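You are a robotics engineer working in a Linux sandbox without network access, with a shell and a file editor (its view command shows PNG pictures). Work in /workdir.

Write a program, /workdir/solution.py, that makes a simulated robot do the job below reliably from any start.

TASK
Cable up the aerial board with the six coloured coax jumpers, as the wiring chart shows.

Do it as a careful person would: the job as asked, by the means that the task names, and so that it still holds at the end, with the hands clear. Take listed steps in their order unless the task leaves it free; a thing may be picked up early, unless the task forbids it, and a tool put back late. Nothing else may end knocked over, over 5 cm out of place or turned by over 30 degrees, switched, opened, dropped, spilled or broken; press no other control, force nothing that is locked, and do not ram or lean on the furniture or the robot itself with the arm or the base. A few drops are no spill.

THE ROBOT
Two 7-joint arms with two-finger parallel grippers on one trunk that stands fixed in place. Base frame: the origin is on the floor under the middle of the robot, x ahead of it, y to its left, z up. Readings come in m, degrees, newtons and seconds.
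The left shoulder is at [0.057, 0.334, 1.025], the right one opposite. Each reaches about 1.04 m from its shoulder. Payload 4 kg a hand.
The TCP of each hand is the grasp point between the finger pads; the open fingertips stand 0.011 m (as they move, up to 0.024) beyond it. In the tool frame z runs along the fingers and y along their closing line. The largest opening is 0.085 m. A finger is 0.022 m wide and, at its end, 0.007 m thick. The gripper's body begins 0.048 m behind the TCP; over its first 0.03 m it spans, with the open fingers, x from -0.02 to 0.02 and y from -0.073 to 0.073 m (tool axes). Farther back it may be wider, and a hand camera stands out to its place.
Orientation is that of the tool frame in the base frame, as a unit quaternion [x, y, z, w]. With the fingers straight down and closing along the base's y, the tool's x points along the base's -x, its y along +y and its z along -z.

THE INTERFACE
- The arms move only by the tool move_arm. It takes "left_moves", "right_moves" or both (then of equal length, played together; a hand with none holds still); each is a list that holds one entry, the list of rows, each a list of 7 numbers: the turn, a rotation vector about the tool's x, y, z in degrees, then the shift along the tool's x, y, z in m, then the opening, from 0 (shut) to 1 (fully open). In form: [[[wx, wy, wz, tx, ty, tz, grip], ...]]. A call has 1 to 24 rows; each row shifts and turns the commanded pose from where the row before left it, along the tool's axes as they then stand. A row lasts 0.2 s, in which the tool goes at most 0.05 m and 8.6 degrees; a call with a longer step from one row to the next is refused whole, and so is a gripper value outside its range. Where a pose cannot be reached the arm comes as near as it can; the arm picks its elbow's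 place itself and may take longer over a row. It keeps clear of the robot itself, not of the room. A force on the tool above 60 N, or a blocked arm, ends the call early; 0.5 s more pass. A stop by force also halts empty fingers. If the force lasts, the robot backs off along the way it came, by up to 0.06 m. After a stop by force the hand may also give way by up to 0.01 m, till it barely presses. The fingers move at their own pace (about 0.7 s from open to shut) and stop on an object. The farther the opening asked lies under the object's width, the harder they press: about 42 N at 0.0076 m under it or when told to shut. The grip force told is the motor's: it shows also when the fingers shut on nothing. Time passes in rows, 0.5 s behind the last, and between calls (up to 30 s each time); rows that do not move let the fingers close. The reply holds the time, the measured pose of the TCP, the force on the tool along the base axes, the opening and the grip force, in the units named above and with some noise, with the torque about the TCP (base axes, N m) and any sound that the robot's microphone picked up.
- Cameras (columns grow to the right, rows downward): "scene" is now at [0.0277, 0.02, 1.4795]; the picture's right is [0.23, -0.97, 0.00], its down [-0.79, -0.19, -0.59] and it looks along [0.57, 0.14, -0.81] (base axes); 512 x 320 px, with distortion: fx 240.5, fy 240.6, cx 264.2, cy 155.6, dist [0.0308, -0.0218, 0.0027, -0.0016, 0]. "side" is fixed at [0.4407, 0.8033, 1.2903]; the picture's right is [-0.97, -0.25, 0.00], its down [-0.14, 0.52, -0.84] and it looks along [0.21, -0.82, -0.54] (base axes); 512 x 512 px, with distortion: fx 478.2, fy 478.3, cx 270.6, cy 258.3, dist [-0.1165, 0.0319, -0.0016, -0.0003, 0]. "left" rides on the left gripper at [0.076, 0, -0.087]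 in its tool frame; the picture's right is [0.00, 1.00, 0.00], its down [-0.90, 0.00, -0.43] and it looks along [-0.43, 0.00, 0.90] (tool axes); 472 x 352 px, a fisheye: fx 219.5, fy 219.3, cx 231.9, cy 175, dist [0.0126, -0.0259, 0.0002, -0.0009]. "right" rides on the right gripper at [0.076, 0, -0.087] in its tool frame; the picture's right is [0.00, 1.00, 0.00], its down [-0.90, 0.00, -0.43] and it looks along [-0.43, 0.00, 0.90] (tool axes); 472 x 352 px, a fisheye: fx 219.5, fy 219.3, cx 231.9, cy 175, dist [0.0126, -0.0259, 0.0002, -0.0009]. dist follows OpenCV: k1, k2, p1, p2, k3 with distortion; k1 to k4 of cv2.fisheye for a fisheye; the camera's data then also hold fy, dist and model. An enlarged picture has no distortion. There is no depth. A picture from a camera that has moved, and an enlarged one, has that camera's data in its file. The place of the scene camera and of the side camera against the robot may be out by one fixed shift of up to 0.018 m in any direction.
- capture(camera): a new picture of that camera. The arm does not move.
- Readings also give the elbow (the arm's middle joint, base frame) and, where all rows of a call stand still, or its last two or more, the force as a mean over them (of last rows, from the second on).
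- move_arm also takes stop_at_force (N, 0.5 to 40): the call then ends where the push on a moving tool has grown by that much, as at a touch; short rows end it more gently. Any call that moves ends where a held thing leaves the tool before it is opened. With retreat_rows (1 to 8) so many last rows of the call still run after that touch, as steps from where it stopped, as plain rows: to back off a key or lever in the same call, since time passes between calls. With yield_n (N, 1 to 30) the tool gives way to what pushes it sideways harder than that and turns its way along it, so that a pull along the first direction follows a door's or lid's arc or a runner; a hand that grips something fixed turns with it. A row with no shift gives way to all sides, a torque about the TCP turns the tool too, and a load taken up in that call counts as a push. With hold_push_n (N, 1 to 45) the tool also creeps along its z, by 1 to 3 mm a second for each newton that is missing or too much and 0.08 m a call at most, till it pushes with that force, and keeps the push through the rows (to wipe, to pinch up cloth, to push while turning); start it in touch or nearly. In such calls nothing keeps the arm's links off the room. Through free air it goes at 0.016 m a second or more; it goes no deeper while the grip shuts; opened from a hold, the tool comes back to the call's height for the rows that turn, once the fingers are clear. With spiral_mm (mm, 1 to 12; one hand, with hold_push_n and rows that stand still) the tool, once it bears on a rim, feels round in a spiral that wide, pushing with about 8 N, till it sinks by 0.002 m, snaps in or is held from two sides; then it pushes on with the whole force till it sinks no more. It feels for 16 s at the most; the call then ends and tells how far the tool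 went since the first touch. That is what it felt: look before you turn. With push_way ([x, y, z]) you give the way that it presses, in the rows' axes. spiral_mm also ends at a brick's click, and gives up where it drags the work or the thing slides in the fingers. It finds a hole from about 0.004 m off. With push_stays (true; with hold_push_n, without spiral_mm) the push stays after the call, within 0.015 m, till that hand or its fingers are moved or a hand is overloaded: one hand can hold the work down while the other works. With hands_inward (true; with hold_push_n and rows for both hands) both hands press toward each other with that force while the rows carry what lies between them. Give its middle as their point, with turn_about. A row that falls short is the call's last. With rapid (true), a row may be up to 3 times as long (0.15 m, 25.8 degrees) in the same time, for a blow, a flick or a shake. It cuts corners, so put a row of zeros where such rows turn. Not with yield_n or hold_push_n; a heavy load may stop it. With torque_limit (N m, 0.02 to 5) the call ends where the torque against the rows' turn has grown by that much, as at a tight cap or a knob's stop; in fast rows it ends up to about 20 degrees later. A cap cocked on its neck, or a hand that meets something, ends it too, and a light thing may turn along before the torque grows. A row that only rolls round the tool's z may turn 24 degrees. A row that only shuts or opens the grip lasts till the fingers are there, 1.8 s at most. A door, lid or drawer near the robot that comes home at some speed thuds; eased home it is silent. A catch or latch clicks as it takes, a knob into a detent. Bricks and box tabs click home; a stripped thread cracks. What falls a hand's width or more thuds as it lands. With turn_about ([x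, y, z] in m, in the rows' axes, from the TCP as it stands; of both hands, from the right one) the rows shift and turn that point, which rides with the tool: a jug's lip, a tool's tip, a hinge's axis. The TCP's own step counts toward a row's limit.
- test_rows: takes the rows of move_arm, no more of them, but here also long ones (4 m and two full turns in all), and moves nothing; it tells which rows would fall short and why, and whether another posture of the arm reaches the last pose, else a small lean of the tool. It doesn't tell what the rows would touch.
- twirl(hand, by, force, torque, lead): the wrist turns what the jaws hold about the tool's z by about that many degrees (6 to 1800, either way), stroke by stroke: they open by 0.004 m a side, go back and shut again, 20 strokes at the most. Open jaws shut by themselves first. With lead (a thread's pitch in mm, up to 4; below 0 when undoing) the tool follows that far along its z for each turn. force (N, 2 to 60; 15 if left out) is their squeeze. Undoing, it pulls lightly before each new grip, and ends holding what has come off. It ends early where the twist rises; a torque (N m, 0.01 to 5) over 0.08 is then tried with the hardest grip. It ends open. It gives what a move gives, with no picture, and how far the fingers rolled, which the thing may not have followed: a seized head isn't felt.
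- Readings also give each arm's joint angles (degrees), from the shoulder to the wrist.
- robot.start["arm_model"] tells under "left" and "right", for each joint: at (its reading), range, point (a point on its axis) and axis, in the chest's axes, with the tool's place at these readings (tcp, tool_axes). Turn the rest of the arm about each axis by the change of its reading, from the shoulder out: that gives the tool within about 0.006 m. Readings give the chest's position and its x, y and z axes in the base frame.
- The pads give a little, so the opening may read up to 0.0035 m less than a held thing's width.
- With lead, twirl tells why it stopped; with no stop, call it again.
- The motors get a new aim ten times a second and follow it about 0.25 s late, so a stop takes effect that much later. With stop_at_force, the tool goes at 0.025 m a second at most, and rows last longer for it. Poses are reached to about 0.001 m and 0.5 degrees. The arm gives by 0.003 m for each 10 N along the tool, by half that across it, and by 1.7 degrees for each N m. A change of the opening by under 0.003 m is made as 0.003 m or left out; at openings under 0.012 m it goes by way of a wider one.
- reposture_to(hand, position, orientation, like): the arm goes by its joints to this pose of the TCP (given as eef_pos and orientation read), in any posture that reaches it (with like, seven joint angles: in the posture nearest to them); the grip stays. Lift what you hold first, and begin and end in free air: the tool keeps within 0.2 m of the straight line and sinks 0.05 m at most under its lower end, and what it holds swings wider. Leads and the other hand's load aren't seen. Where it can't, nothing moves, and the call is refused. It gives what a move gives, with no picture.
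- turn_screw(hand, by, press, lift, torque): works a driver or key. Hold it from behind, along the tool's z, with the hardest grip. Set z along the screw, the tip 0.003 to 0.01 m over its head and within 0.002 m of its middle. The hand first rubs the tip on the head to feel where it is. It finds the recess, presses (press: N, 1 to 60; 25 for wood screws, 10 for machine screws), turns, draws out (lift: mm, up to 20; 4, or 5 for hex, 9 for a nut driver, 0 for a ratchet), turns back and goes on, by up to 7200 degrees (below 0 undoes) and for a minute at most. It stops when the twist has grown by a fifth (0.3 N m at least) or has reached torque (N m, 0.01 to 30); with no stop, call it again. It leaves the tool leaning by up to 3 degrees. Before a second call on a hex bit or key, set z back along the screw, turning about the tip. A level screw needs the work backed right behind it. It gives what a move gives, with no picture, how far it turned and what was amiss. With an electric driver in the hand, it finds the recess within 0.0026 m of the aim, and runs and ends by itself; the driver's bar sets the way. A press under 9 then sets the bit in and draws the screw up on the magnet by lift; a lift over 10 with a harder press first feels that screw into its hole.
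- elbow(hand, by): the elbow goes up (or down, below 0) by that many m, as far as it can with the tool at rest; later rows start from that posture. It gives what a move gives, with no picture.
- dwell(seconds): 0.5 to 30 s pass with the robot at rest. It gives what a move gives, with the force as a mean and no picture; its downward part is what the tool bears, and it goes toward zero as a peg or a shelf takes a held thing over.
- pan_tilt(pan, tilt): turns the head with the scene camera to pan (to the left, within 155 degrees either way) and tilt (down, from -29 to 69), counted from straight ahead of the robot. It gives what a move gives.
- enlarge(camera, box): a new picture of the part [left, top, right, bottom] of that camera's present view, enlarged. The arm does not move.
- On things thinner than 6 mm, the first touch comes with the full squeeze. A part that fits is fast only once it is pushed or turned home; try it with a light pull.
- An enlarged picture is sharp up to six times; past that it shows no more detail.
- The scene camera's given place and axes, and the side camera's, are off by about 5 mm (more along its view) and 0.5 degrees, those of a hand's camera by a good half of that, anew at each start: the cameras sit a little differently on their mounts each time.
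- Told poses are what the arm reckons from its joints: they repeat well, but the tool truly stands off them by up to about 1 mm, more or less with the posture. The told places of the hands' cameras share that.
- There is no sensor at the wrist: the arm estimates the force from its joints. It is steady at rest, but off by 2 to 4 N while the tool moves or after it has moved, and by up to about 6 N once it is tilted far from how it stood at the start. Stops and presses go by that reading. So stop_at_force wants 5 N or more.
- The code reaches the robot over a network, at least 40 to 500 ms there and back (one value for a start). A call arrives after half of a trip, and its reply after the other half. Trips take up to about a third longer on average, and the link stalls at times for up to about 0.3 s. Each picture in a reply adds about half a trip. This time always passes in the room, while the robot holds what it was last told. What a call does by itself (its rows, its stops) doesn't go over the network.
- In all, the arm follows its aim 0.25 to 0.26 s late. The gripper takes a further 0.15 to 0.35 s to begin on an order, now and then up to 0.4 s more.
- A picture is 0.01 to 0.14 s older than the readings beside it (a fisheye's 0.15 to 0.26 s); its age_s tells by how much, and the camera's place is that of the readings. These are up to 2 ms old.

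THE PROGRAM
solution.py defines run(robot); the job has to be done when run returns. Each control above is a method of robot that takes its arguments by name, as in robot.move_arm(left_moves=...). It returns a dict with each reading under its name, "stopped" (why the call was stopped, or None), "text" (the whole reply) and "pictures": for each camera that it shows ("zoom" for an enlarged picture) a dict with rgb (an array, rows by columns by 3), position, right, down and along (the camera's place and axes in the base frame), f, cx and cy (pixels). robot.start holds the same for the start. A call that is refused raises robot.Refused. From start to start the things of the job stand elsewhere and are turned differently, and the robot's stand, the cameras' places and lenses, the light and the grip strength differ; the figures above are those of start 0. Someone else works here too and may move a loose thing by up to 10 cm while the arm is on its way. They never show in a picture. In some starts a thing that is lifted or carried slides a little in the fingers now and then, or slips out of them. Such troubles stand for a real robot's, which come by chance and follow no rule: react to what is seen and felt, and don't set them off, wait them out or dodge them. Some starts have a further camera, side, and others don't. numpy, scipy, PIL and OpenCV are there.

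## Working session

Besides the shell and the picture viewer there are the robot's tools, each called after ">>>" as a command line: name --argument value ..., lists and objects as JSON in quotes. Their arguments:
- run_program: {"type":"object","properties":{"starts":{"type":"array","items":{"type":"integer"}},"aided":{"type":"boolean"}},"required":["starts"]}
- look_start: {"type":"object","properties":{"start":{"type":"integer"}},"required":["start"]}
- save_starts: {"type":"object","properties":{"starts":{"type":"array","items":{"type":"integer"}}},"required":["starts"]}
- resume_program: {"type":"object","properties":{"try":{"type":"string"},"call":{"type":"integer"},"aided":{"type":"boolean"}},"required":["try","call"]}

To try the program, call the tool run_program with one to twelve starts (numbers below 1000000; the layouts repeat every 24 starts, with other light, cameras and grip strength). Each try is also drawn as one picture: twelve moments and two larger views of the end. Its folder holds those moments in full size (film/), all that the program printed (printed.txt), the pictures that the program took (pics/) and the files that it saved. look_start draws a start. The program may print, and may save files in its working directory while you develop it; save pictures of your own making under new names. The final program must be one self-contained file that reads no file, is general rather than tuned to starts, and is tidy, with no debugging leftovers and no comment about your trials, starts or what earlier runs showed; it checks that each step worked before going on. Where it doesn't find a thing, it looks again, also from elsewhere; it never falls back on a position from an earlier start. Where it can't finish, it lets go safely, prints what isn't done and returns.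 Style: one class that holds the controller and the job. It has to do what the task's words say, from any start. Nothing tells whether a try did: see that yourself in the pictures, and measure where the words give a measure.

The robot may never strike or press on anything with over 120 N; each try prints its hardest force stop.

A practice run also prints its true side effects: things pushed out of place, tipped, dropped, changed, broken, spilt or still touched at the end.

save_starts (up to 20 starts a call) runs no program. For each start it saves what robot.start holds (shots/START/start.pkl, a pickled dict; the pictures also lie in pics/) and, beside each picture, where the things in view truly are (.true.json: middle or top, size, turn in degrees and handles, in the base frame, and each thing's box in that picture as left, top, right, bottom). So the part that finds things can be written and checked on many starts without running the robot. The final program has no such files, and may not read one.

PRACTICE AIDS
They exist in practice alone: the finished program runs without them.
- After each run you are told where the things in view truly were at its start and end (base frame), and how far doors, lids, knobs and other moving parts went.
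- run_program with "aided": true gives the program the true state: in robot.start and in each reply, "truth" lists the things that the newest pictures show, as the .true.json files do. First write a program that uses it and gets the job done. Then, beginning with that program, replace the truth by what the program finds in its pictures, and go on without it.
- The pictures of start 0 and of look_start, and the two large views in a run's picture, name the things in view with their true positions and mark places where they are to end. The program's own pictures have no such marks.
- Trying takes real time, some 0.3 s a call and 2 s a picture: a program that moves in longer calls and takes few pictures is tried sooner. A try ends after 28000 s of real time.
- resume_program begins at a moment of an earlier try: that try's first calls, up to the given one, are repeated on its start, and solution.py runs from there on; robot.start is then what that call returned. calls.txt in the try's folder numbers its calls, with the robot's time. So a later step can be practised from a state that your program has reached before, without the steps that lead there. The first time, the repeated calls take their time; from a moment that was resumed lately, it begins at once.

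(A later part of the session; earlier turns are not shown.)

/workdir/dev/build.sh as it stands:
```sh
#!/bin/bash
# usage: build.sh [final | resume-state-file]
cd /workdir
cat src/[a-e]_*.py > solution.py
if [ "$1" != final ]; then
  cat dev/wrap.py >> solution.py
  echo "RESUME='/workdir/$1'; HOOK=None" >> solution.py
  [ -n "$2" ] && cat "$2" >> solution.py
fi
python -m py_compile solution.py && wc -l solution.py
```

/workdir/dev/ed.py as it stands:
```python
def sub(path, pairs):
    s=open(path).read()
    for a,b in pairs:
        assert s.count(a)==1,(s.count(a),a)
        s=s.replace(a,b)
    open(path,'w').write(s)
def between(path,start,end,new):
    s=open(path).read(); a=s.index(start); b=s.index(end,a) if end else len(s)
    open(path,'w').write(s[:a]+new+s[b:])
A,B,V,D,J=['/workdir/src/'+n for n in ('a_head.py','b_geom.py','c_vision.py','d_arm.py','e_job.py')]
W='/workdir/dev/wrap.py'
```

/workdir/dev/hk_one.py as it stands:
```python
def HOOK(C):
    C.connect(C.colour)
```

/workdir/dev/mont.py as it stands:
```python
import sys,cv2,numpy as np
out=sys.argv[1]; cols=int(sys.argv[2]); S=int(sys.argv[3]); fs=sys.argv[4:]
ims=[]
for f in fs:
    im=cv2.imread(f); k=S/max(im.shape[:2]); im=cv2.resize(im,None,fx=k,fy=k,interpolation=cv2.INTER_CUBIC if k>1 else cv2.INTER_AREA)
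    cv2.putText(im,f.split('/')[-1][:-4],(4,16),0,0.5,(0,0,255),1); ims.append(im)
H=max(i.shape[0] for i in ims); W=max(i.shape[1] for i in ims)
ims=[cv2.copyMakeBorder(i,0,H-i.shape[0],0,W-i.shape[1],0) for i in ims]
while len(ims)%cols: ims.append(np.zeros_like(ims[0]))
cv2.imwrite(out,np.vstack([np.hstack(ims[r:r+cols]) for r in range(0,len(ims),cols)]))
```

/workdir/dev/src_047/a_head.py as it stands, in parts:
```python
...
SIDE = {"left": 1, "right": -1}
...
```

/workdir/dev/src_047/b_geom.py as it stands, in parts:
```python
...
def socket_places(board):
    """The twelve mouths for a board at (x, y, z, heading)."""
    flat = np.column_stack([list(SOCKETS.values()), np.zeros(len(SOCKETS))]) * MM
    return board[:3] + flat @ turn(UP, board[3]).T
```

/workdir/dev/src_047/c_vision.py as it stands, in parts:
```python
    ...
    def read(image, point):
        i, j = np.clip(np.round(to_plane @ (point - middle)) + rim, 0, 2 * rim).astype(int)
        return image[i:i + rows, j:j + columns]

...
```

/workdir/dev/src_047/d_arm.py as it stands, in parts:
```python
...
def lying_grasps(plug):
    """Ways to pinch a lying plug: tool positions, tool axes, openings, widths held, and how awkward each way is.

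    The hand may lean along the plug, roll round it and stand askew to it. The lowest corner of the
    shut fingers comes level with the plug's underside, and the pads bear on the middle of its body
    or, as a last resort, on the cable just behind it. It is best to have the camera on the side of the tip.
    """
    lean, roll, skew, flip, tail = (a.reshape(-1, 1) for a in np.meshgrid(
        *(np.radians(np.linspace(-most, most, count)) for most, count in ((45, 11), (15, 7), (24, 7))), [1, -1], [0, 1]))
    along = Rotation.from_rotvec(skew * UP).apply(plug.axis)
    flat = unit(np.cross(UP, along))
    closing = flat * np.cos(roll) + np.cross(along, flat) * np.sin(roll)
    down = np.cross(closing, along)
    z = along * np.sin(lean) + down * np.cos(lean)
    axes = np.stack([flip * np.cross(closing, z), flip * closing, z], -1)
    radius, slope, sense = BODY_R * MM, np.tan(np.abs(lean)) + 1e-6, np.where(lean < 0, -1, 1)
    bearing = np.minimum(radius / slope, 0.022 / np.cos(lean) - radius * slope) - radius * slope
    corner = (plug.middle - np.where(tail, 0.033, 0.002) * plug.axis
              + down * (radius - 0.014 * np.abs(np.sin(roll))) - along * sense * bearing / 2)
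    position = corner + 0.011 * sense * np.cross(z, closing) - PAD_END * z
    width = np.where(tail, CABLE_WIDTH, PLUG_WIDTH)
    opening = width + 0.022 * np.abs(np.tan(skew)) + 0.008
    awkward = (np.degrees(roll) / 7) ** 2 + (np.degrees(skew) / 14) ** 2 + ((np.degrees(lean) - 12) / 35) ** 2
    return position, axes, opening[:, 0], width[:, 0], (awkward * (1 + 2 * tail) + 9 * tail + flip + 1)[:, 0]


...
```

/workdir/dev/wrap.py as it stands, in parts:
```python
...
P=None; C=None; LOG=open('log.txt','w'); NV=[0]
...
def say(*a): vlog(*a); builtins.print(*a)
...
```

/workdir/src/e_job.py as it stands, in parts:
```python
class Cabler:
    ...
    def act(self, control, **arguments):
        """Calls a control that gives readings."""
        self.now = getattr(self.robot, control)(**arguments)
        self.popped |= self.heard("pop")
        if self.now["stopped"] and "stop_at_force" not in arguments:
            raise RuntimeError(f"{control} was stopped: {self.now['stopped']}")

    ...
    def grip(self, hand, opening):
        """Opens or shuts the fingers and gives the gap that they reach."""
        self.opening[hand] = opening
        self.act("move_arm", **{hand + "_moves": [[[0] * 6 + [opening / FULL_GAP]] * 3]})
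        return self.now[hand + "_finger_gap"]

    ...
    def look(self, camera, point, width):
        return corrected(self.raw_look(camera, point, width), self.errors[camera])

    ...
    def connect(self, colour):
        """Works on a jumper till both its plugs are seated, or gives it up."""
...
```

```bash
cd /workdir; dev/L 053_start74 318 372 170; python dev/mont.py /tmp/m.png 4 300 $(ls runs/053_start74/o_03[23]*hang*.jpg | head -4)
```

```text
322 572 == step blue {'left': False, 'right': None} 6
322 572 take_hanging right
330 586   hanging [ 0.6445 -0.0183  0.9841] [-0.1563 -0.1937 -0.9685] 14 [0.62 0.66] err [-0.5  1.7  0.1] tilt 9 1.6s
335 594   hanging [ 0.6443 -0.0192  0.9853] [-0.129  -0.1278 -0.9834] 10 [0.54 0.75] err [-0.7  0.8  1.3] tilt 9 1.2s
337 597   follow [ 0.3 -0.1 -0.2] 0.60 terr [-1.1  0.6 -0.4] tilt 9
338 600   took right 0.0136 [ 5.5 -0.  20.8]
339 600   held right [ 4.5 -0.6 20.4] ang 45.3 True score 0.50 tilt 6 terr [-2.6  0.5  0.2] tilt 7
339 600 == step blue {'left': False, 'right': True} 6
339 600 hand_over left
344 609 == step blue {'left': None, 'right': True} 6
344 609 take_hanging left
349 624   hanging [0.605  0.0009 0.9723] [-0.2162 -0.2328 -0.9482] 19 [0.62 0.6 ] err [-1.   1.9  1.3] tilt 17 1.6s
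352 628   hanging [0.6049 0.0008 0.9727] [-0.2151 -0.2302 -0.9491] 18 [0.66 0.64] err [-1.1  1.8  1.7] tilt 17 0.9s
354 632   follow [-0.1  0.  -0.2] 0.68 terr [-0.2  1.5 -2.1] tilt 17
355 634   took left 0.0139 [ 4.4  0.  20. ]
356 634   held left [ 4.4  1.2 21.7] ang 47.9 True score 0.52 tilt 13 terr [-1.   1.3 -1.3] tilt 14
356 634 == step blue {'left': True, 'right': True} 6
356 634 carry_to_board
361 644 plug_in right FLATS 1
365 648   held right [ 4.7 -0.6 20.7] ang 45.7 True score 0.47 tilt 0 terr [-2.3  0.   0.2] tilt 1
372 657   pressed (True, True)
```

View /tmp/m.png

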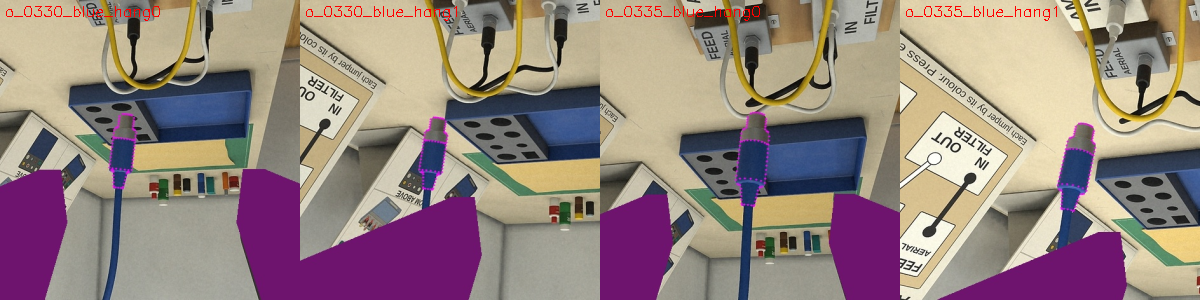

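```bash
cd /workdir; python - <<'E'
exec(open('/workdir/dev/ed.py').read())
sub(D,[("((45, 11), (15, 7), (24, 7))","((45, 11), (15, 7), (48, 13))"),
("opening = width + 0.022 * np.abs(np.tan(skew)) + 0.008","opening = width / np.cos(skew) + 0.022 * np.abs(np.tan(skew)) + 0.008")])
E
grep -n "== step blue\|TROUBLE" runs/043_start47/log.txt | head -4; ls runs/043_start47/s_03*
```

```text
379:297 463 == step blue {'left': None, 'right': None} 6
387:308 474 TROUBLE call 308 blue jumper: no hand can get at the jumper
391:312 480 == step blue {'left': None, 'right': None} 6
395:319 480 TROUBLE call 319 blue jumper: no hand can get at the jumper
runs/043_start47/s_0312.pkl
runs/043_start47/s_0327.pkl
runs/043_start47/s_0338.pkl
runs/043_start47/s_0349.pkl
runs/043_start47/s_0364.pkl
runs/043_start47/s_0375.pkl
```

```bash
cd /workdir; dev/build.sh runs/043_start47/s_0312.pkl dev/hk_one.py
```

```text
1581 solution.py
```

>>> resume_program --try "043_start47" --call 312 --aided true

```text
start 47: the program ran to its end; ended at 612 s after 83 calls; force stops 0; side effects: none; picture: runs/054_start47/film.png
truly, at the start (base frame, m): black coax jumper middle [0.546, 0.262, 0.743]; black coax plug middle [0.611, 0.324, 0.747], turned -38.0 degrees; black coax plug middle [0.633, 0.281, 0.747], turned 116.0 degrees; white coax jumper middle [0.804, -0.012, 0.745]; white coax plug middle [0.844, -0.09, 0.747], turned 25.0 degrees; white coax plug middle [0.803, -0.102, 0.747], turned 14.0 degrees; yellow coax jumper middle [0.79, 0.271, 0.743]; yellow coax plug middle [0.728, 0.207, 0.747], turned -62.0 degrees; yellow coax plug middle [0.704, 0.249, 0.747], turned -62.0 degrees; red coax jumper middle [0.577, -0.256, 0.743]; red coax plug middle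 [0.665, -0.271, 0.747], turned -114.0 degrees; red coax plug middle [0.645, -0.314, 0.747], turned -114.0 degrees; blue coax jumper middle [0.836, 0.066, 0.746]; blue coax plug middle [0.827, 0.151, 0.747], turned 178.0 degrees; blue coax plug middle [0.863, 0.152, 0.747], turned 176.0 degrees; green coax jumper middle [0.915, -0.191, 0.743]
truly, at the end (base frame, m): black coax jumper middle [0.667, 0.091, 0.857]; black coax plug middle [0.623, 0.131, 0.803], turned 38.0 degrees; black coax plug middle [0.702, 0.13, 0.803], turned -146.0 degrees; white coax jumper middle [0.666, 0.075, 0.886]; white coax plug middle [0.623, 0.08, 0.803], turned -133.0 degrees; white coax plug middle [0.702, 0.059, 0.803], turned -84.0 degrees; yellow coax jumper middle [0.67, 0.034, 0.86]; yellow coax plug middle [0.701, -0.001, 0.803], turned 130.0 degrees; yellow coax plug middle [0.622, -0.002, 0.803], turned -88.0 degrees; red coax jumper middle [0.577, -0.256, 0.743]; red coax plug middle [0.665, -0.271, 0.747], turned -114.0 degrees; red coax plug middle [0.645, -0.314, 0.747], turned -114.0 degrees; blue coax jumper middle [0.658, -0.066, 0.881]; blue coax plug middle [0.622, -0.102, 0.803], turned -139.0 degrees; blue coax plug middle [0.701, -0.069, 0.803], turned -87.0 degrees; green coax jumper middle [0.915, -0.191, 0.743]
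end: calls 395 clock 612.0 seated 8
```

```bash
cd /workdir; dev/L 054_start47 312 345 200; grep -E "^(32[4-9]|33[0-3]) " runs/054_start47/log.txt | grep move | cut -c1-140
```

```text
312 478 == step blue {'left': None, 'right': None} 6
312 478 pick_up
313 478   top 0.84 [0. 0. 0. 0.]
319 478   grasp left 12.9 [0.9613 0.4205 0.7668] z [ 0.6077  0.3818 -0.6964] y [ 0.6589 -0.7319  0.1736] x [0.4434 0.5643 0.6964] D 0.715 open 44 14
323 496   grasp left 12.7 [0.9635 0.4211 0.7668] z [ 0.6104  0.3775 -0.6964] y [ 0.6537 -0.7366  0.1736] x [0.4474 0.5612 0.6964] D 0.717 open 44 14
328 505   took left 0.014 [-5.8 -0.  21.6]
330 511 == step blue {'left': False, 'right': None} 6
330 511 take_hanging right
338 530   hanging [0.6085 0.0383 0.9874] [-0.1397 -0.0736 -0.9875] 9 [0.5  0.47] err [-0.5  1.3  0.4] tilt 9 1.7s
341 534   hanging [0.6091 0.0384 0.9871] [-0.1427 -0.0792 -0.9866] 9 [0.66 0.53] err [0.1 1.4 0.1] tilt 9 1.3s
343 538   follow [0.1 0.  0. ] 0.60 terr [-1.  -0.4  0.9] tilt 9
344 540   took right 0.0135 [ 4.  -0.  19.9]
345 540   held right [ 3.9 -0.3 19.8] ang 49.9 True score 0.45 tilt 10 terr [-1.   0.3  1. ] tilt 11
345 540 == step blue {'left': False, 'right': True} 6
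345 540 hand_over left
324 499    move left 3 [0.933, 0.4003, 0.8053] [  4.  72.  -0.  44.  49.  34. -85.] [-1.9, -1.1, 2.3] 0.0445
325 501    move left 2 [0.9545, 0.4133, 0.7837] [  2.  78.  -3.  33.  48.  37. -78.] [-2.7, 1.0, 1.4] 0.0445
326 502    move left 1 [0.9537, 0.414, 0.7823] [  2.  78.  -4.  34.  47.  36. -78.] [-1.4, 0.3, 1.6] 0.0445
327 503    move left 1 [0.9644, 0.4214, 0.7695] [  1.  83.  -5.  25.  46.  40. -73.] [-2.6, 0.3, 2.3] 0.0445
328 505    move left 3 [0.9649, 0.4209, 0.7705] [  1.  82.  -5.  25.  46.  40. -73.] [-0.5, 1.0, 2.9] 0.014
329 507    move left 3 [0.94, 0.4071, 0.7963] [  2.  74.  -4.  40.  50.  36. -82.] [-1.9, -0.4, 0.8] 0.014
330 511    move left 18 [0.9374, 0.4089, 1.1836] [  3.  48.  -3.  40.  48.  40. -77.] [-0.8, -1.2, 0.7] 0.014
```

```bash
cd /workdir; sed -n 1,302p src/c_vision.py; sed -n 343,360p src/c_vision.py
```

```text
# ---------------------------------------------------------------- pictures

def corrected(view, error):
    """A view with its camera put right by a shift and a turn in its own axes, and by its arm's joint errors."""
    position, axes = view.position + error[:3] @ view.axes, view.axes.T @ Rotation.from_rotvec(error[3:6]).as_matrix()
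    if view.camera in SIDE:
        position, axes = true_pose(view.camera, view.joints, error[6:], position, axes)
    return Record(**{**vars(view), "position": position, "axes": axes.T})


def project(view, points):
    q = (points - view.position) @ view.axes.T
    return view.f * q[..., :2] / np.maximum(q[..., 2:], 1e-3) + view.centre


def in_picture(view, pixels, margin=0):
    return ((pixels >= margin) & (pixels <= np.array(view.rgb.shape[1::-1]) - 1 - margin)).all(-1)


def pixel_size(view, point):
    return float((point - view.position) @ view.axes[2]) / view.f


def sample(image, pixels):
    return cv2.remap(image, pixels.astype(np.float32), None, cv2.INTER_LINEAR, borderMode=cv2.BORDER_REPLICATE)


def smooth(image, sigma):
    return cv2.GaussianBlur(image, (0, 0), max(sigma, 0.3))


def plane_grid(middle, first, second, half, step):
    """Points of a plane, in rows along `first` and columns along `second`."""
    a, b = (np.arange(-round(h / step), round(h / step) + 1) * step for h in np.broadcast_to(half, 2))
    return middle + a[:, None, None] * first + b[None, :, None] * second


def shifted(image, rows, columns):
    """The image read at an offset, zero beyond its edge."""
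    shift = np.float32([[1, 0, -round(columns)], [0, 1, -round(rows)]])
    return cv2.warpAffine(image, shift, image.shape[1::-1], flags=cv2.INTER_NEAREST)


# ---------------------------------------------------------------- sockets

def mouth_response(view, middle, half, step):
    """How much each point of a level grid looks like the dark mouth of a socket."""
    grid = plane_grid(middle, level(0), level(90), half, step)
    pixels = project(view, grid)
    width = max(0.6 * MM, 1.2 * step)
    n = int((4.8 * MM + 3 * width) / step)
    r = np.hypot(*np.mgrid[-n:n + 1, -n:n + 1]) * step - 4.8 * MM
    ring = r * np.exp(-0.5 * (r / width) ** 2)
    ring /= np.where(ring > 0, ring[ring > 0].sum(), -ring[ring < 0].sum())
    gray = smooth(view.rgb.mean(2, dtype=np.float32), 0.4 * step / pixel_size(view, middle))
    response = cv2.filter2D(np.log(sample(gray, pixels) + 20), -1, ring)
    return grid, response * in_picture(view, pixels, 6 * MM / pixel_size(view, middle)).astype(np.float32)


def match_board(views, guess, half, headings):
    """The board pose near a guess whose socket pattern fits the views best, and how well."""
    step = 1 * MM
    maps = [mouth_response(v, guess[:3], np.add(half, 0.18), step) for v in views]
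    response = np.clip(np.max([m for _, m in maps], 0), 0, 0.6)
    response = smooth(cv2.dilate(response, np.ones((5, 5))), 1.5)
    grid = maps[0][0]
    near = (np.abs(grid - guess[:3])[..., :2] <= half).all(-1)
    best = (0.0, guess)
    for heading in guess[3] + np.asarray(headings):
        offsets = socket_places(np.array([0, 0, 0, heading]))[:, :2] / step
        fit = sum(shifted(response, *o) for o in offsets) * near
        at = np.unravel_index(fit.argmax(), fit.shape)
        if fit[at] > best[0]:
            best = (float(fit[at]), np.append(grid[at], heading))
    return best[1], best[0]


def spot_mouths(view, places, reach, least=0.2):
    """{index: pixel} for each socket mouth that shows within reach of its expected place."""
    step, found = 0.2 * MM, {}
    for index, place in enumerate(places):
        if not in_picture(view, project(view, place)):
            continue
        grid, response = mouth_response(view, place, reach + 7 * MM, step)
        grid, response = grid[35:-35, 35:-35], response[35:-35, 35:-35]
        at = np.unravel_index(response.argmax(), response.shape)
        if response[at] > least and 0 < min(at) and max(at) < len(response) - 1:
            found[index] = project(view, grid[at])
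    return found


def top_view(view, board, margin=0.0):
    """The modules' tops as a view shows them, set square to a board's pose, with the shading taken out."""
    middle = socket_places(board).mean(0) - 8 * MM * UP
    pixels = project(view, plane_grid(middle, level(board[3]), level(board[3] + 90), np.add((0.1, 0.18), margin), 2 * MM))
    gray = np.log(sample(smooth(view.rgb.mean(2, dtype=np.float32), MM / pixel_size(view, middle)), pixels) + 20)
    return np.tanh(4 * (gray - smooth(gray, 4))) * in_picture(view, pixels).astype(np.float32)


def match_top(view, top, board):
    """(likeness, pose) of the board whose top looks most like a remembered one, within 12 cm of a pose."""
    found = []
    for heading in board[3] + np.arange(-30, 30.5, 1.0):
        likeness = cv2.matchTemplate(top_view(view, np.append(board[:3], heading), 0.12), top, cv2.TM_CCORR_NORMED)
        forth, aside = 2 * MM * np.array(np.unravel_index(likeness.argmax(), likeness.shape)) - 0.12
        found.append((likeness.max(), np.append(board[:3] + turn(UP, heading) @ [forth, aside, 0], heading)))
    return max(found, key=lambda match: match[0])


# ---------------------------------------------------------------- plugs

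def plug_outline(middle, axis, eye, held=False):
    """Edges of plugs (n, 3) as seen from eye: points (n, k, 3) and their normals across the sight line.

    Between the fingers (held) the flanks of the thick part are left out.
    """
    sight = unit(middle - eye)
    side = unit(np.cross(axis, sight))
    front = np.cross(axis, side)
    away = (axis * sight).sum(-1, keepdims=True)
    open_ = np.maximum(np.sqrt(1 - np.minimum(away ** 2, 1)), 0.3)
    onward = np.cross(sight, side)
    axis, side, front, onward = (v[:, None] for v in (axis, side, front, onward))
    points, normals = [], []

    def flanks(s, radius):
        for sign in (1, -1):
            point = (s + 0 * away)[..., None] * axis + sign * (radius + 0 * s + 0 * away)[..., None] * side
            points.append(point)
            normals.append(sign * side + 0 * point)

    def arc(s, radius, degrees, end=0, rounding=0.0):
        """The near half of a ring or, at an end face (+1 tip, -1 tail), the half that is outline."""
        phi = np.radians(degrees)[None, :, None]
        half = np.where(end * away < 0, -1, 1)[..., None]
        normal = unit((end or 1) * np.cos(phi) * onward + np.abs(away)[..., None] * np.sin(phi) * side)
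        ring = half * np.cos(phi) * front + np.sin(phi) * side
        points.append((s - end * rounding) * axis + (radius - rounding) * ring + rounding * normal)
        normals.append(normal)

    def clear_of_body(start, stop, radius, count):
        hidden = np.sqrt(BODY_R ** 2 - radius ** 2) * np.abs(away) / open_ + 0.8
        first = np.minimum(hidden / abs(stop - start), 0.8)
        return start + (stop - start) * (first + (1 - first) * np.linspace(0, 1, count))

    flanks(clear_of_body(COLLAR_END, PIN_END - 1.2, PIN_R, 5), PIN_R)
    s = clear_of_body(BODY_START, SLEEVE_START + 0.8, SLEEVE_R, 5)
    flanks(s, np.interp(s, [SLEEVE_START, BODY_START], [SLEEVE_END_R, SLEEVE_R]))
    if not held:
        flanks(np.linspace(BODY_START + 1.5, COLLAR_END - 1.2, 12), BODY_R)
    arc(PIN_END, PIN_R, np.linspace(-55, 55, 7), 1, 1.0)
    arc(COLLAR_END, BODY_R, np.array([-66, -54, 54, 66]), 1, 0.5)
    arc(BODY_END, BODY_R, np.linspace(-60, 60, 9))
    arc(BODY_START, BODY_R, np.array([-68, -58, -48, 48, 58, 68]), -1, 1.0)
    arc(BODY_START + 1.2, BODY_R, np.linspace(-45, 45, 5))
    arc(SLEEVE_START, SLEEVE_END_R, np.linspace(-70, 70, 5))
    return middle[:, None] + np.concatenate(points, 1) * MM, np.concatenate(normals, 1)


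def plug_skin(middle, axis, eye):
    """Points (n, k, 3) on the near side of the coloured part of plugs, and of the metal part."""
    side = unit(np.cross(axis, middle - eye))
    front = np.cross(axis, side)

    def spots(rings):
        s, r, phi = np.array([(s, r, p) for s, r, degrees in rings for p in np.radians(degrees)]).T[..., None]
        return middle[:, None] + MM * (s * axis[:, None] + r * (np.cos(phi) * front[:, None]
                                                                + np.sin(phi) * side[:, None]))
    body = [(s, BODY_R, (-60, -20, 20, 60)) for s in (-9.5, -7, -4.5, -2, 0.5, 3)]
    return spots(body), spots([(10, BODY_R, (-25, 0, 25)), (19, PIN_R, (-25, 0, 25))])


def colour_maps(rgb, colour):
    """Per pixel, from 0 to 1: how like the jumper's colour it is, and how like bare metal."""
    r, g, b = np.log(rgb.astype(np.float32) + 12).transpose(2, 0, 1)
    bright = np.maximum(np.maximum(r, g), b)
    grey = np.clip((0.5 - (bright - np.minimum(np.minimum(r, g), b))) / 0.25, 0, 1)
    like = {
        "red": (r - np.maximum(g, b) - 0.35) / 0.3,
        "green": np.minimum(g - r - 0.15, g - b - 0.05) / 0.2,
        "blue": np.minimum(b - r - 0.3, b - g - 0.1) / 0.2,
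        "yellow": np.minimum(g - b - 0.4, np.minimum(0.6 - (r - g), r - g + 0.2)) / 0.25,
        "grey": grey,
        "black": np.minimum(grey, (4.7 - bright) / 0.4),
        "white": np.minimum(grey, (bright - 4.3) / 0.4),
    }[colour]
    return np.clip(like, 0, 1), grey


def contrast(step):
    """Saturates the size of a step in log colour."""
    return step / (step + 0.2)


def plug_fit(edges, rough, coloured, metal):
    """One figure from a plug's samples: flanks and cross edges both show, the body is plain and coloured."""
    flanks, arcs, rough, coloured, metal = (
        sum(x) / len(x) for x in (edges[:-ARC_POINTS], edges[-ARC_POINTS:], rough, coloured, metal))
    return (np.sqrt(np.maximum(flanks * arcs, 0)) - 0.6 * rough + 0.1 * metal) * (0.3 + 0.7 * coloured)


def agreement(scores):
    """One rating from those of several views: a poor one counts for more than a good one."""
    return 1 / np.mean(1 / np.maximum(scores, 0.01), 0)


def plug_scorer(view, colour, near, blur, held=False):
    """A function that rates plug poses (n, 3), (n, 3) against a view, blurred by so many metres."""
    blur = max(blur, 0.6 * pixel_size(view, near))
    soft = smooth(view.rgb.astype(np.float32), 0.8 * blur / pixel_size(view, near))
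    logs = np.log(soft + 25)
    coloured, metal = colour_maps(soft, colour)

    def step(pixels, by):
        return np.linalg.norm(sample(logs, pixels + by) - sample(logs, pixels - by), axis=-1)

    def edges(points, normals):
        pixels = project(view, points)
        out = project(view, points + blur * normals) - pixels
        return contrast(np.maximum(step(pixels, out) - step(pixels, out[..., ::-1] * [1, -1]), 0))

    def end_on(middle, axis):
        """From behind, a plug is a coloured disc."""
        ring = level(np.arange(0, 360, 15))[:, :2] @ across(near - view.position)
        ends = np.where(axis @ ring.T > 0, COLLAR_END, BODY_START)[..., None] * axis[:, None]
        face = project(view, middle[:, None] + MM * (BODY_START * axis[:, None] + 0.75 * BODY_R * ring))
        return edges(middle[:, None] + MM * (ends + BODY_R * ring), ring).mean(1) * sample(coloured, face).mean(1)

    def score(middle, axis):
        body, tip = (project(view, p) for p in plug_skin(middle, axis, view.position))
        rough = contrast(step((body[:, 4:] + body[:, :-4]) / 2, (body[:, 4:] - body[:, :-4]) / 2))
        fit = plug_fit(edges(*plug_outline(middle, axis, view.position, held)).T, rough.T,
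                       sample(coloured, body).T, sample(metal, tip).T)
        behind = np.clip((axis @ unit(near - view.position) - 0.94) / 0.04, 0, 1)
        return np.maximum(fit, 0.7 * behind * end_on(middle, axis)) if behind.any() else fit
    return score


def plug_candidates(view, colour, middle, first, second, half, axes, count):
    """The likeliest plug poses with their middles on a plane and their axes out of a list."""
    step, rim = 1 * MM, 36
    grid = plane_grid(middle, first, second, np.add(half, rim * step), step)
    pixels = project(view, grid)
    soft = sample(smooth(view.rgb.astype(np.float32), 0.7 * step / pixel_size(view, middle)), pixels)
    coloured, metal = colour_maps(soft, colour)
    slopes = [cv2.Sobel(np.log(soft + 25), -1, dx, dy, scale=0.25) for dx, dy in ((0, 1), (1, 0))]
    steps = np.array([np.linalg.norm(np.cos(t) * slopes[0] + np.sin(t) * slopes[1], axis=-1)
                      for t in np.arange(8) * np.pi / 8], np.float32) * in_picture(view, pixels)
    edges = contrast(np.maximum(steps - np.roll(steps, 4, 0), 0))
    wide = [(cv2.dilate(e, np.ones((3, 3))) + e) / 2 for e in edges]
    to_plane = np.linalg.inv(np.column_stack([first, second, unit(middle - view.position)]))[:2] / step
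    rows, columns = (n - 2 * rim for n in grid.shape[:2])

    def read(image, point):
        i, j = np.clip(np.round(to_plane @ (point - middle)) + rim, 0, 2 * rim).astype(int)
        return image[i:i + rows, j:j + columns]

    middles = np.tile(middle, (len(axes), 1))
    scores = []
    for points, normals, body, tip in zip(*plug_outline(middles, axes, view.position),
                                          *plug_skin(middles, axes, view.position)):
        along = np.cross(normals, middle - view.position) @ to_plane.T
        kinds = np.round(np.arctan2(-along[:, 0], along[:, 1]) * 8 / np.pi).astype(int) % 8
        scores.append(plug_fit([read(wide[k], p) for k, p in zip(kinds, points)],
                               [read(edges[(kinds[0] + 4) % 8], p) for p in body],
                               [read(coloured, p) for p in body], [read(metal, p) for p in tip]))
    scores, found = np.array(scores), []
    for _ in range(count):
        k, i, j = np.unravel_index(scores.argmax(), scores.shape)
        found.append(Record(middle=grid[i + rim, j + rim], axis=axes[k], score=float(scores[k, i, j])))
        scores[axes @ axes[k] > 0.5, max(i - 6, 0):i + 7, max(j - 6, 0):j + 7] = -1
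    return found


def fit_plug(views, colour, plug, shifts, turns, held=False, blurs=(0.8, 0.4, 0.2)):
    """Refines a plug's pose against views by the cross-entropy method.

    shifts (m) and turns (rad) are the vectors along which the pose is uncertain, one spread long.
    """
    shifts, turns = np.reshape(shifts, (-1, 3)), np.reshape(turns, (-1, 3))
    size = len(shifts) + len(turns)
    noise = np.random.default_rng(0).standard_normal((4, 240, size))

    def pose(x):
        return plug.middle + x[:, :len(shifts)] @ shifts, unit(plug.axis + np.cross(x[:, len(shifts):] @ turns, plug.axis))

    mean, spread = np.zeros(size), np.eye(size)
    for blur in blurs:
        scorers = [plug_scorer(v, colour, plug.middle, blur * MM, held) for v in views]
        for draws in noise:
            x = mean + draws @ np.linalg.cholesky(spread).T
            scores = sum(s(*pose(x)) for s in scorers) / len(views)
            best = x[np.argsort(0.002 * (x ** 2).sum(1) - scores)[:30]]
            spread = 0.75 * (best - mean).T @ (best - mean) / len(best) + 0.25 * spread + 1e-9 * np.eye(size)
            mean = best.mean(0)
    middle, axis = pose(mean[None])
    scores = [plug_scorer(v, colour, plug.middle, 0.5 * MM, held)(middle, axis)[0] for v in views]
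    return Record(middle=middle[0], axis=axis[0], score=float(agreement(scores)), scores=scores)


def fit_held(view, colour, plug, axes):
    """Refines the pose of a plug that lies between the fingers of a tool with these axes."""
    x, y, z = axes.T
    plug = fit_plug([view], SHADED.get(colour, colour), plug, [3 * MM * x, 0.4 * MM * y, 3 * MM * z],
                    [0.1 * y, 0.01 * np.cross(y, plug.axis)], True, (1.2, 0.6, 0.3, 0.15))
    plug.axis = turn(y, -HELD_SLANT) @ plug.axis
    plug.middle += np.interp(angle(plug.axis, z), *HELD_DEPTH) * unit(plug.middle - view.position)
    return plug


def distinct(plugs, apart=0.012):
    """Plugs, the clearest first, without those that repeat a clearer one."""
    kept = []
    for plug in sorted(plugs, key=lambda p: -p.score):
        if all(np.linalg.norm(plug.middle - other.middle) > apart for other in kept):
            kept.append(plug)
    return kept
```

```bash
cd /workdir; cp -r src dev/src_054; cat > dev/hk_drop.py <<'E'
MAXT=4
def HOOK(C):
    h=[h for h in SIDE if C.held[h]][-1]
    C.grip(h,0.02); C.act('dwell',seconds=1); C.grip(h,0.0); C.act('dwell',seconds=1)
    C.connect(C.colour)
E
for s in 72 75 77; do grep "== step" runs/052_start$s/log.txt | awk '{printf "%s:%s:%s%s ", $1,$5,substr($7,1,1),substr($9,1,1)}'; echo; done; dev/build.sh runs/052_start72/s_0347.pkl dev/hk_drop.py
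```

```text
46:black:NN 63:black:FN 77:black:FT 82:black:NT 94:black:TT 122:black:NT 137:white:NN 158:white:FN 171:white:FT 176:white:NT 188:white:TT 208:white:TN 222:yellow:NN 243:yellow:FN 256:yellow:FT 261:yellow:NT 273:yellow:TT 293:yellow:TN 308:blue:NN 329:blue:FN 344:blue:FT 349:blue:NT 361:blue:TT 381:blue:TN 396:green:NN 417:green:NF 433:green:TF 438:green:TN 450:green:FT 455:green:NT 467:green:TT 487:green:TN 501:red:NN 522:red:NF 536:red:TF 541:red:TN 553:red:TT 571:red:TN 
46:black:NN 63:black:FN 77:black:FT 82:black:NT 94:black:TT 110:black:NT 125:white:NN 146:white:NF 159:white:TF 164:white:TN 176:white:FT 181:white:NT 193:white:TT 213:white:TN 226:yellow:NN 247:yellow:FN 260:yellow:FT 265:yellow:NT 277:yellow:TT 295:yellow:TN 310:blue:NN 331:blue:FN 346:blue:FT 351:blue:NT 363:blue:TT 381:blue:TN 396:green:NN 417:green:NF 430:green:TF 435:green:TN 447:green:FT 452:green:NT 464:green:TT 484:green:TN 499:red:NN 520:red:NF 534:red:TF 539:red:TN 551:red:TT 569:red:TN 
46:black:NN 63:black:FN 77:black:FT 82:black:NT 94:black:TT 112:black:NT 127:white:NN 149:white:FN 162:white:FT 167:white:NT 179:white:TT 198:white:TN 212:yellow:NN 233:yellow:FN 246:yellow:FT 251:yellow:NT 263:yellow:TT 283:yellow:TN 298:blue:NN 342:blue:FN 357:blue:FT 362:blue:NT 374:blue:TT 394:blue:TN 407:green:NN 430:green:NF 446:green:TF 451:green:TN 463:green:FT 468:green:NT 480:green:TT 500:green:TN 515:red:NN 536:red:NF 550:red:TF 555:red:TN 567:red:TT 583:red:TN 
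1584 solution.py
```

```bash
cd /workdir; dev/build.sh runs/052_start72/s_0261.pkl dev/hk_drop.py
```

```text
1584 solution.py
```

>>> resume_program --try "052_start72" --call 261 --aided true

```text
start 72: the program ran to its end; ended at 667 s after 144 calls; force stops 0; side effects: none; picture: runs/055_start72/film.png
truly, at the start (base frame, m): black coax jumper middle [0.48, 0.317, 0.742]; black coax plug middle [0.553, 0.37, 0.747], turned -70.0 degrees; black coax plug middle [0.569, 0.325, 0.747], turned -70.0 degrees; white coax jumper middle [0.807, 0.03, 0.743]; white coax plug middle [0.83, -0.056, 0.747], turned -155.0 degrees; white coax plug middle [0.782, -0.056, 0.747], turned -3.0 degrees; yellow coax jumper middle [0.795, 0.367, 0.743]; yellow coax plug middle [0.715, 0.327, 0.747], turned -81.0 degrees; yellow coax plug middle [0.706, 0.375, 0.747], turned -81.0 degrees; red coax jumper middle [0.51, -0.205, 0.743]; red coax plug middle [0.582, -0.151, 0.747], turned -68.0 degrees; red coax plug middle [0.599, -0.196, 0.747], turned -68.0 degrees; blue coax jumper middle [0.785, 0.137, 0.743]; blue coax plug middle [0.767, 0.224, 0.747], turned 1.0 degrees; blue coax plug middle [0.815, 0.221, 0.747], turned -2.0 degrees; green coax jumper middle [0.877, -0.227, 0.743]
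truly, at the end (base frame, m): black coax jumper middle [0.623, 0.18, 0.858]; black coax plug middle [0.582, 0.22, 0.803], turned 42.0 degrees; black coax plug middle [0.661, 0.217, 0.803], turned -156.0 degrees; white coax jumper middle [0.635, 0.197, 0.849]; white coax plug middle [0.659, 0.146, 0.803], turned 150.0 degrees; white coax plug middle [0.578, 0.166, 0.812], turned -25.0 degrees; yellow coax jumper middle [0.6, 0.042, 0.778]; yellow coax plug middle [0.599, -0.046, 0.765], turned 171.0 degrees; yellow coax plug middle [0.611, -0.022, 0.771], turned -156.0 degrees; red coax jumper middle [0.51, -0.205, 0.743]; red coax plug middle [0.582, -0.151, 0.747], turned -68.0 degrees; red coax plug middle [0.599, -0.196, 0.747], turned -68.0 degrees; blue coax jumper middle [0.787, 0.137, 0.743]; blue coax plug middle [0.767, 0.224, 0.747], turned -3.0 degrees; blue coax plug middle [0.815, 0.222, 0.747], turned 171.0 degrees; green coax jumper middle [0.877, -0.227, 0.743]
TROUBLE call 298 yellow jumper: the jumper was not found
TROUBLE call 332 yellow jumper: the jumper was not found
TROUBLE call 370 yellow jumper: the jumper was not found
TROUBLE call 404 yellow jumper: the jumper was not found
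end: calls 405 clock 664.5 seated 4
```

```bash
cd /workdir; dev/build.sh runs/052_start75/s_0435.pkl dev/hk_drop.py
```

```text
1584 solution.py
```

>>> resume_program --try "052_start75" --call 435 --aided true

```text
start 75: the program ran to its end; ended at 961 s after 156 calls; force stops 0; side effects: none; picture: runs/056_start75/film.png
truly, at the start (base frame, m): black coax jumper middle [0.584, 0.187, 0.743]; black coax plug middle [0.658, 0.236, 0.747], turned -48.0 degrees; black coax plug middle [0.673, 0.191, 0.747], turned 106.0 degrees; white coax jumper middle [0.879, -0.109, 0.743]; white coax plug middle [0.858, -0.196, 0.747], turned 175.0 degrees; white coax plug middle [0.816, -0.172, 0.747], turned -32.0 degrees; yellow coax jumper middle [0.864, 0.221, 0.743]; yellow coax plug middle [0.781, 0.188, 0.747], turned -86.0 degrees; yellow coax plug middle [0.776, 0.235, 0.747], turned -86.0 degrees; red coax jumper middle [0.504, -0.288, 0.743]; red coax plug middle [0.593, -0.282, 0.747], turned 79.0 degrees; red coax plug middle [0.584, -0.329, 0.747], turned -101.0 degrees; blue coax jumper middle [0.84, -0.01, 0.743]; blue coax plug middle [0.825, 0.078, 0.747], turned -2.0 degrees; blue coax plug middle [0.873, 0.073, 0.747], turned -4.0 degrees; green coax jumper middle [0.846, -0.287, 0.743]
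truly, at the end (base frame, m): black coax jumper middle [0.643, 0.095, 0.885]; black coax plug middle [0.679, 0.082, 0.803], turned 133.0 degrees; black coax plug middle [0.6, 0.078, 0.803], turned 142.0 degrees; white coax jumper middle [0.657, 0.039, 0.879]; white coax plug middle [0.603, 0.027, 0.803], turned 168.0 degrees; white coax plug middle [0.683, 0.011, 0.803], turned -140.0 degrees; yellow coax jumper middle [0.647, -0.022, 0.872]; yellow coax plug middle [0.607, -0.055, 0.803], turned -138.0 degrees; yellow coax plug middle [0.686, -0.049, 0.803], turned -125.0 degrees; red coax jumper middle [0.504, -0.288, 0.743]; red coax plug middle [0.593, -0.282, 0.747], turned 79.0 degrees; red coax plug middle [0.584, -0.329, 0.747], turned -101.0 degrees; blue coax jumper middle [0.66, -0.077, 0.835]; blue coax plug middle [0.619, -0.154, 0.803], turned -163.0 degrees; blue coax plug middle [0.689, -0.117, 0.803], turned -134.0 degrees; green coax jumper middle [0.62, -0.049, 0.803]
TROUBLE call 475 green jumper: the jumper was not found
TROUBLE call 512 green jumper: the jumper was not found
TROUBLE call 553 green jumper: the jumper was not found
TROUBLE call 590 green jumper: the jumper was not found
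end: calls 591 clock 958.5 seated 8
```

```bash
cd /workdir; dev/build.sh runs/052_start77/s_0167.pkl dev/hk_drop.py
```

```text
1584 solution.py
```

>>> resume_program --try "052_start77" --call 167 --aided true

```text
start 77: the program ran to its end; ended at 344 s after 52 calls; force stops 0; side effects: none; picture: runs/057_start77/film.png
truly, at the start (base frame, m): black coax jumper middle [0.584, 0.357, 0.743]; black coax plug middle [0.673, 0.365, 0.747], turned -77.0 degrees; black coax plug middle [0.664, 0.318, 0.747], turned 77.0 degrees; white coax jumper middle [0.841, 0.095, 0.743]; white coax plug middle [0.869, 0.01, 0.747], turned 92.0 degrees; white coax plug middle [0.821, 0.008, 0.747], turned 2.0 degrees; yellow coax jumper middle [0.848, 0.329, 0.743]; yellow coax plug middle [0.769, 0.288, 0.747], turned -81.0 degrees; yellow coax plug middle [0.759, 0.335, 0.747], turned -81.0 degrees; red coax jumper middle [0.58, -0.194, 0.743]; red coax plug middle [0.669, -0.187, 0.747], turned -100.0 degrees; red coax plug middle [0.659, -0.234, 0.747], turned -101.0 degrees; blue coax jumper middle [0.854, 0.101, 0.744]; blue coax plug middle [0.803, 0.174, 0.747], turned -78.0 degrees; blue coax plug middle [0.848, 0.19, 0.747], turned -161.0 degrees; green coax jumper middle [0.886, -0.198, 0.743]
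truly, at the end (base frame, m): black coax jumper middle [0.663, 0.183, 0.873]; black coax plug middle [0.62, 0.214, 0.803], turned 32.0 degrees; black coax plug middle [0.699, 0.215, 0.803], turned -144.0 degrees; white coax jumper middle [0.583, 0.017, 0.784]; white coax plug middle [0.542, -0.037, 0.757], turned 61.0 degrees; white coax plug middle [0.555, -0.049, 0.78], turned -130.0 degrees; yellow coax jumper middle [0.848, 0.329, 0.743]; yellow coax plug middle [0.769, 0.288, 0.747], turned -81.0 degrees; yellow coax plug middle [0.759, 0.335, 0.747], turned -81.0 degrees; red coax jumper middle [0.58, -0.194, 0.743]; red coax plug middle [0.669, -0.187, 0.747], turned -100.0 degrees; red coax plug middle [0.659, -0.234, 0.747], turned -101.0 degrees; blue coax jumper middle [0.828, 0.093, 0.743]; blue coax plug middle [0.793, 0.176, 0.747], turned -175.0 degrees; blue coax plug middle [0.848, 0.181, 0.747], turned 177.0 degrees; green coax jumper middle [0.886, -0.198, 0.743]
TROUBLE call 181 white jumper: no hand can get at the jumper
TROUBLE call 192 white jumper: no hand can get at the jumper
TROUBLE call 207 white jumper: no hand can get at the jumper
TROUBLE call 218 white jumper: no hand can get at the jumper
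end: calls 219 clock 338.6 seated 2
```

```bash
cd /workdir; grep -n "  ! " runs/055_start72/log.txt | cut -c1-160 | head; python - <<'E'
import pickle,cv2,glob
out=[]
for r in ('055_start72','056_start75','057_start77'):
    f=sorted(glob.glob(f'/workdir/runs/{r}/t_*.jpg'))
    for g in (f[0],):
        im=cv2.imread(g); h,w=im.shape[:2]; c=im[int(h*.38):int(h*.95),int(w*.2):int(w*.8)]; n=f'/tmp/v/d_{r}.jpg'; cv2.imwrite(n,c)
E
python dev/mont.py /tmp/m.png 3 560 /tmp/v/d_05*.jpg
```

```text
1:262 446   ! move_arm None |  | ['heard: thud, thud']
```

View /tmp/m.png

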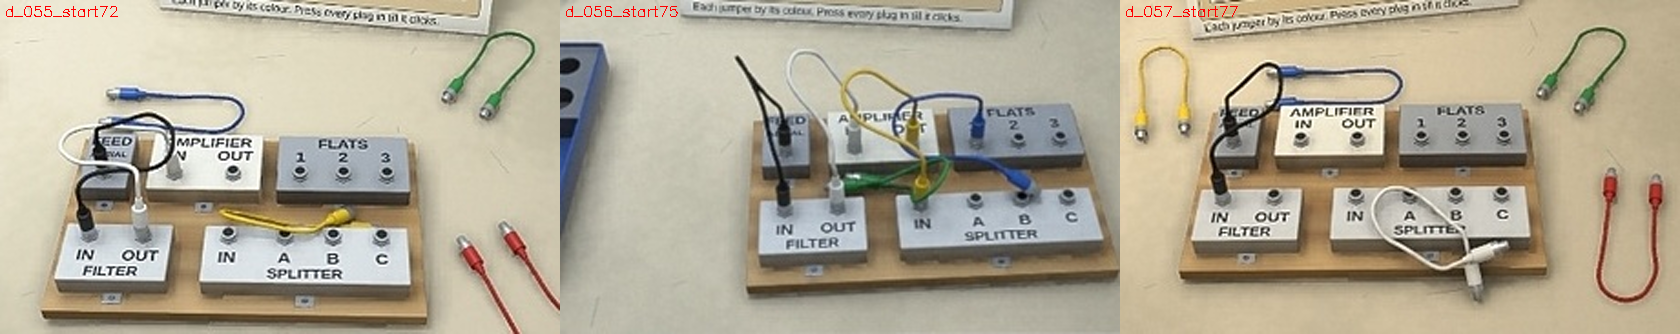

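```bash
cd /workdir; ls runs/055_start72/film | head -30 | tr '\n' ' '; sed -n '196,209p' runs/055_start72/calls.txt | cut -c1-150; echo; sed -n '200,222p' runs/052_start72/calls.txt | cut -c1-120 | tail -12; sed -n '200,222p' runs/055_start72/calls.txt | cut -c1-120 | tail -12
```

```text
00_0s.png 01_34s.png 02_58s.png 03_95s.png 04_123s.png 05_165s.png 06_225s.png 07_294s.png 08_365s.png 09_453s.png 10_562s.png 11_667s.png 196 343.1 s move_arm
197 343.2 s enlarge
198 344.4 s move_arm
199 345.2 s move_arm
200 346.1 s move_arm
201 347.5 s move_arm
202 348.6 s move_arm
203 349.9 s move_arm
204 351.5 s move_arm
205 353.2 s move_arm
206 356.2 s move_arm
207 361.3 s move_arm
208 361.4 s enlarge
209 363.1 s move_arm

211 365.7 s move_arm
212 365.8 s enlarge
213 367.0 s move_arm
214 367.9 s move_arm
215 368.7 s move_arm
216 370.2 s move_arm
217 371.2 s move_arm
218 372.5 s move_arm
219 374.1 s move_arm
220 376.2 s move_arm
221 379.2 s move_arm
222 379.4 s enlarge
211 365.0 s move_arm
212 365.1 s enlarge
213 366.4 s move_arm
214 367.2 s move_arm
215 368.1 s move_arm
216 369.5 s move_arm
217 370.6 s move_arm
218 371.8 s move_arm
219 373.5 s move_arm
220 376.0 s move_arm
221 379.0 s move_arm
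222 379.1 s enlarge
```

```bash
cd /workdir; grep -E "^(20[89]|21[0-9]|22[0-2]) " runs/052_start72/log.txt | grep -v " move " | cut -c1-150; echo;  grep -E "^(38[1-9]|39[0-6]) " runs/052_start75/log.txt | grep -v " move " | cut -c1-150
```

```text
208 362   seated AMPLIFIER IN right BA [0.6578 0.1464 0.7908] true (array([0.659, 0.146, 0.803]), 1)
208 362 == step white {'left': True, 'right': None} 3
208 362 plug_in left FILTER OUT
212 366   held left [ 5.2 -0.5 21.8] ang 50.0 True score 0.46 tilt 1 terr [ 0.4 -0.5 -1.3] tilt 1
215 369   probe left mouth [-0.  -0.4] [1.1, 0.4, 0.2]
216 370    nudge [  0.    0.  -12.5] h 5.7 [-1.7, -0.4, 11.0] off 0.3 -0.6 
217 371    nudge [-2.3 -0.1 -5. ] h 4.5 [-1.2, 1.4, 14.8] off 0.2 -0.5 
218 372   ! move_arm None |  | ['heard: snap']
218 372    nudge [ -3.    1.1 -11. ] h 0.2 [0.6, 0.5, 26.5] off 0.0 -0.5 snap
219 374    nudge [ 4.5 -1.3 18. ] h 0.4 [6.3, -0.9, -2.0] off 0.3 -0.3 
219 374   pressed (True, True)
222 379   seated FILTER OUT left BA [0.5793 0.1684 0.7908] true (array([0.581, 0.168, 0.803]), 1)
222 379 == step yellow {'left': None, 'right': None} 4
222 379 pick_up

381 636   seated FLATS 1 right BA [ 0.6894 -0.1162  0.7903] true (array([ 0.689, -0.117,  0.803]), 1)
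381 636 == step blue {'left': True, 'right': None} 7
381 636 plug_in left SPLITTER B
385 640   held left [ 4.7  0.8 21.2] ang 48.0 True score 0.49 tilt 0 terr [-0.6  0.3 -0.1] tilt 1
388 643   probe left mouth [ 0.  -0.4] [1.2, -0.9, 1.3]
389 644    nudge [  0.    0.  -12.5] h 7.9 [-2.3, 3.0, 11.1] off -0.4 0.1 
390 645    nudge [-2.4  2.6 -5. ] h 5.8 [0.9, -0.3, 13.0] off -0.6 0.6 
391 647   ! move_arm None |  | ['heard: snap']
391 647    nudge [ -1.6   1.6 -11. ] h 1.1 [2.7, -1.4, 20.8] off -0.7 0.3 snap
392 648    nudge [ 3.3 -3.5 19.4] h 1.4 [5.1, -3.3, 0.4] off -0.7 0.1 
392 648   pressed (True, True)
396 658   seated SPLITTER B left BA [ 0.6123 -0.1544  0.7903] true (array([ 0.612, -0.155,  0.803]), 1)
396 658 == step green {'left': None, 'right': None} 8
396 658 pick_up
```

```bash
cd /workdir; cat > dev/hk_show.py <<'E'
def HOOK(C):
    v=C.look('scene',socket_places(C.board).mean(0),0.4); cv2.imwrite('show.jpg',v.rgb[:,:,::-1])
    say([(t['name'][:5],t['centre'],t.get('tilt')) for t in P.truth if 'plug' in t['name'] and 0.78<t['centre'][2]<0.85])
E
dev/build.sh runs/052_start72/s_0261.pkl dev/hk_show.py
```

```text
1582 solution.py
```

>>> resume_program --try "052_start72" --call 261 --aided true

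```text
start 72: the program ran to its end; ended at 444 s after 1 calls; force stops 0; side effects: yellow jumper b is still touched; picture: runs/058_start72/film.png
truly, at the start (base frame, m): black coax jumper middle [0.48, 0.317, 0.742]; black coax plug middle [0.553, 0.37, 0.747], turned -70.0 degrees; black coax plug middle [0.569, 0.325, 0.747], turned -70.0 degrees; white coax jumper middle [0.807, 0.03, 0.743]; white coax plug middle [0.83, -0.056, 0.747], turned -155.0 degrees; white coax plug middle [0.782, -0.056, 0.747], turned -3.0 degrees; yellow coax jumper middle [0.795, 0.367, 0.743]; yellow coax plug middle [0.715, 0.327, 0.747], turned -81.0 degrees; yellow coax plug middle [0.706, 0.375, 0.747], turned -81.0 degrees; red coax jumper middle [0.51, -0.205, 0.743]; red coax plug middle [0.582, -0.151, 0.747], turned -68.0 degrees; red coax plug middle [0.599, -0.196, 0.747], turned -68.0 degrees; blue coax jumper middle [0.785, 0.137, 0.743]; blue coax plug middle [0.767, 0.224, 0.747], turned 1.0 degrees; blue coax plug middle [0.815, 0.221, 0.747], turned -2.0 degrees; green coax jumper middle [0.877, -0.227, 0.743]
truly, at the end (base frame, m): black coax jumper middle [0.623, 0.18, 0.858]; black coax plug middle [0.582, 0.22, 0.803], turned 42.0 degrees; black coax plug middle [0.661, 0.217, 0.803], turned -156.0 degrees; white coax jumper middle [0.635, 0.197, 0.849]; white coax plug middle [0.659, 0.146, 0.803], turned 150.0 degrees; white coax plug middle [0.578, 0.166, 0.812], turned -25.0 degrees; yellow coax jumper middle [0.602, -0.01, 1.134]; yellow coax plug middle [0.597, -0.018, 1.001], turned -148.0 degrees; yellow coax plug middle [0.618, -0.071, 1.157], turned -129.0 degrees; red coax jumper middle [0.51, -0.205, 0.743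]; red coax plug middle [0.582, -0.151, 0.747], turned -68.0 degrees; red coax plug middle [0.599, -0.196, 0.747], turned -68.0 degrees; blue coax jumper middle [0.787, 0.137, 0.743]; blue coax plug middle [0.767, 0.224, 0.747], turned -3.0 degrees; blue coax plug middle [0.815, 0.222, 0.747], turned 171.0 degrees; green coax jumper middle [0.877, -0.227, 0.743]
[('black', [0.582, 0.22, 0.803], 0), ('black', [0.661, 0.217, 0.803], 1), ('white', [0.659, 0.146, 0.803], 1), ('white', [0.578, 0.166, 0.812], 13)]
end: calls 262 clock 443.9 seated 4
```

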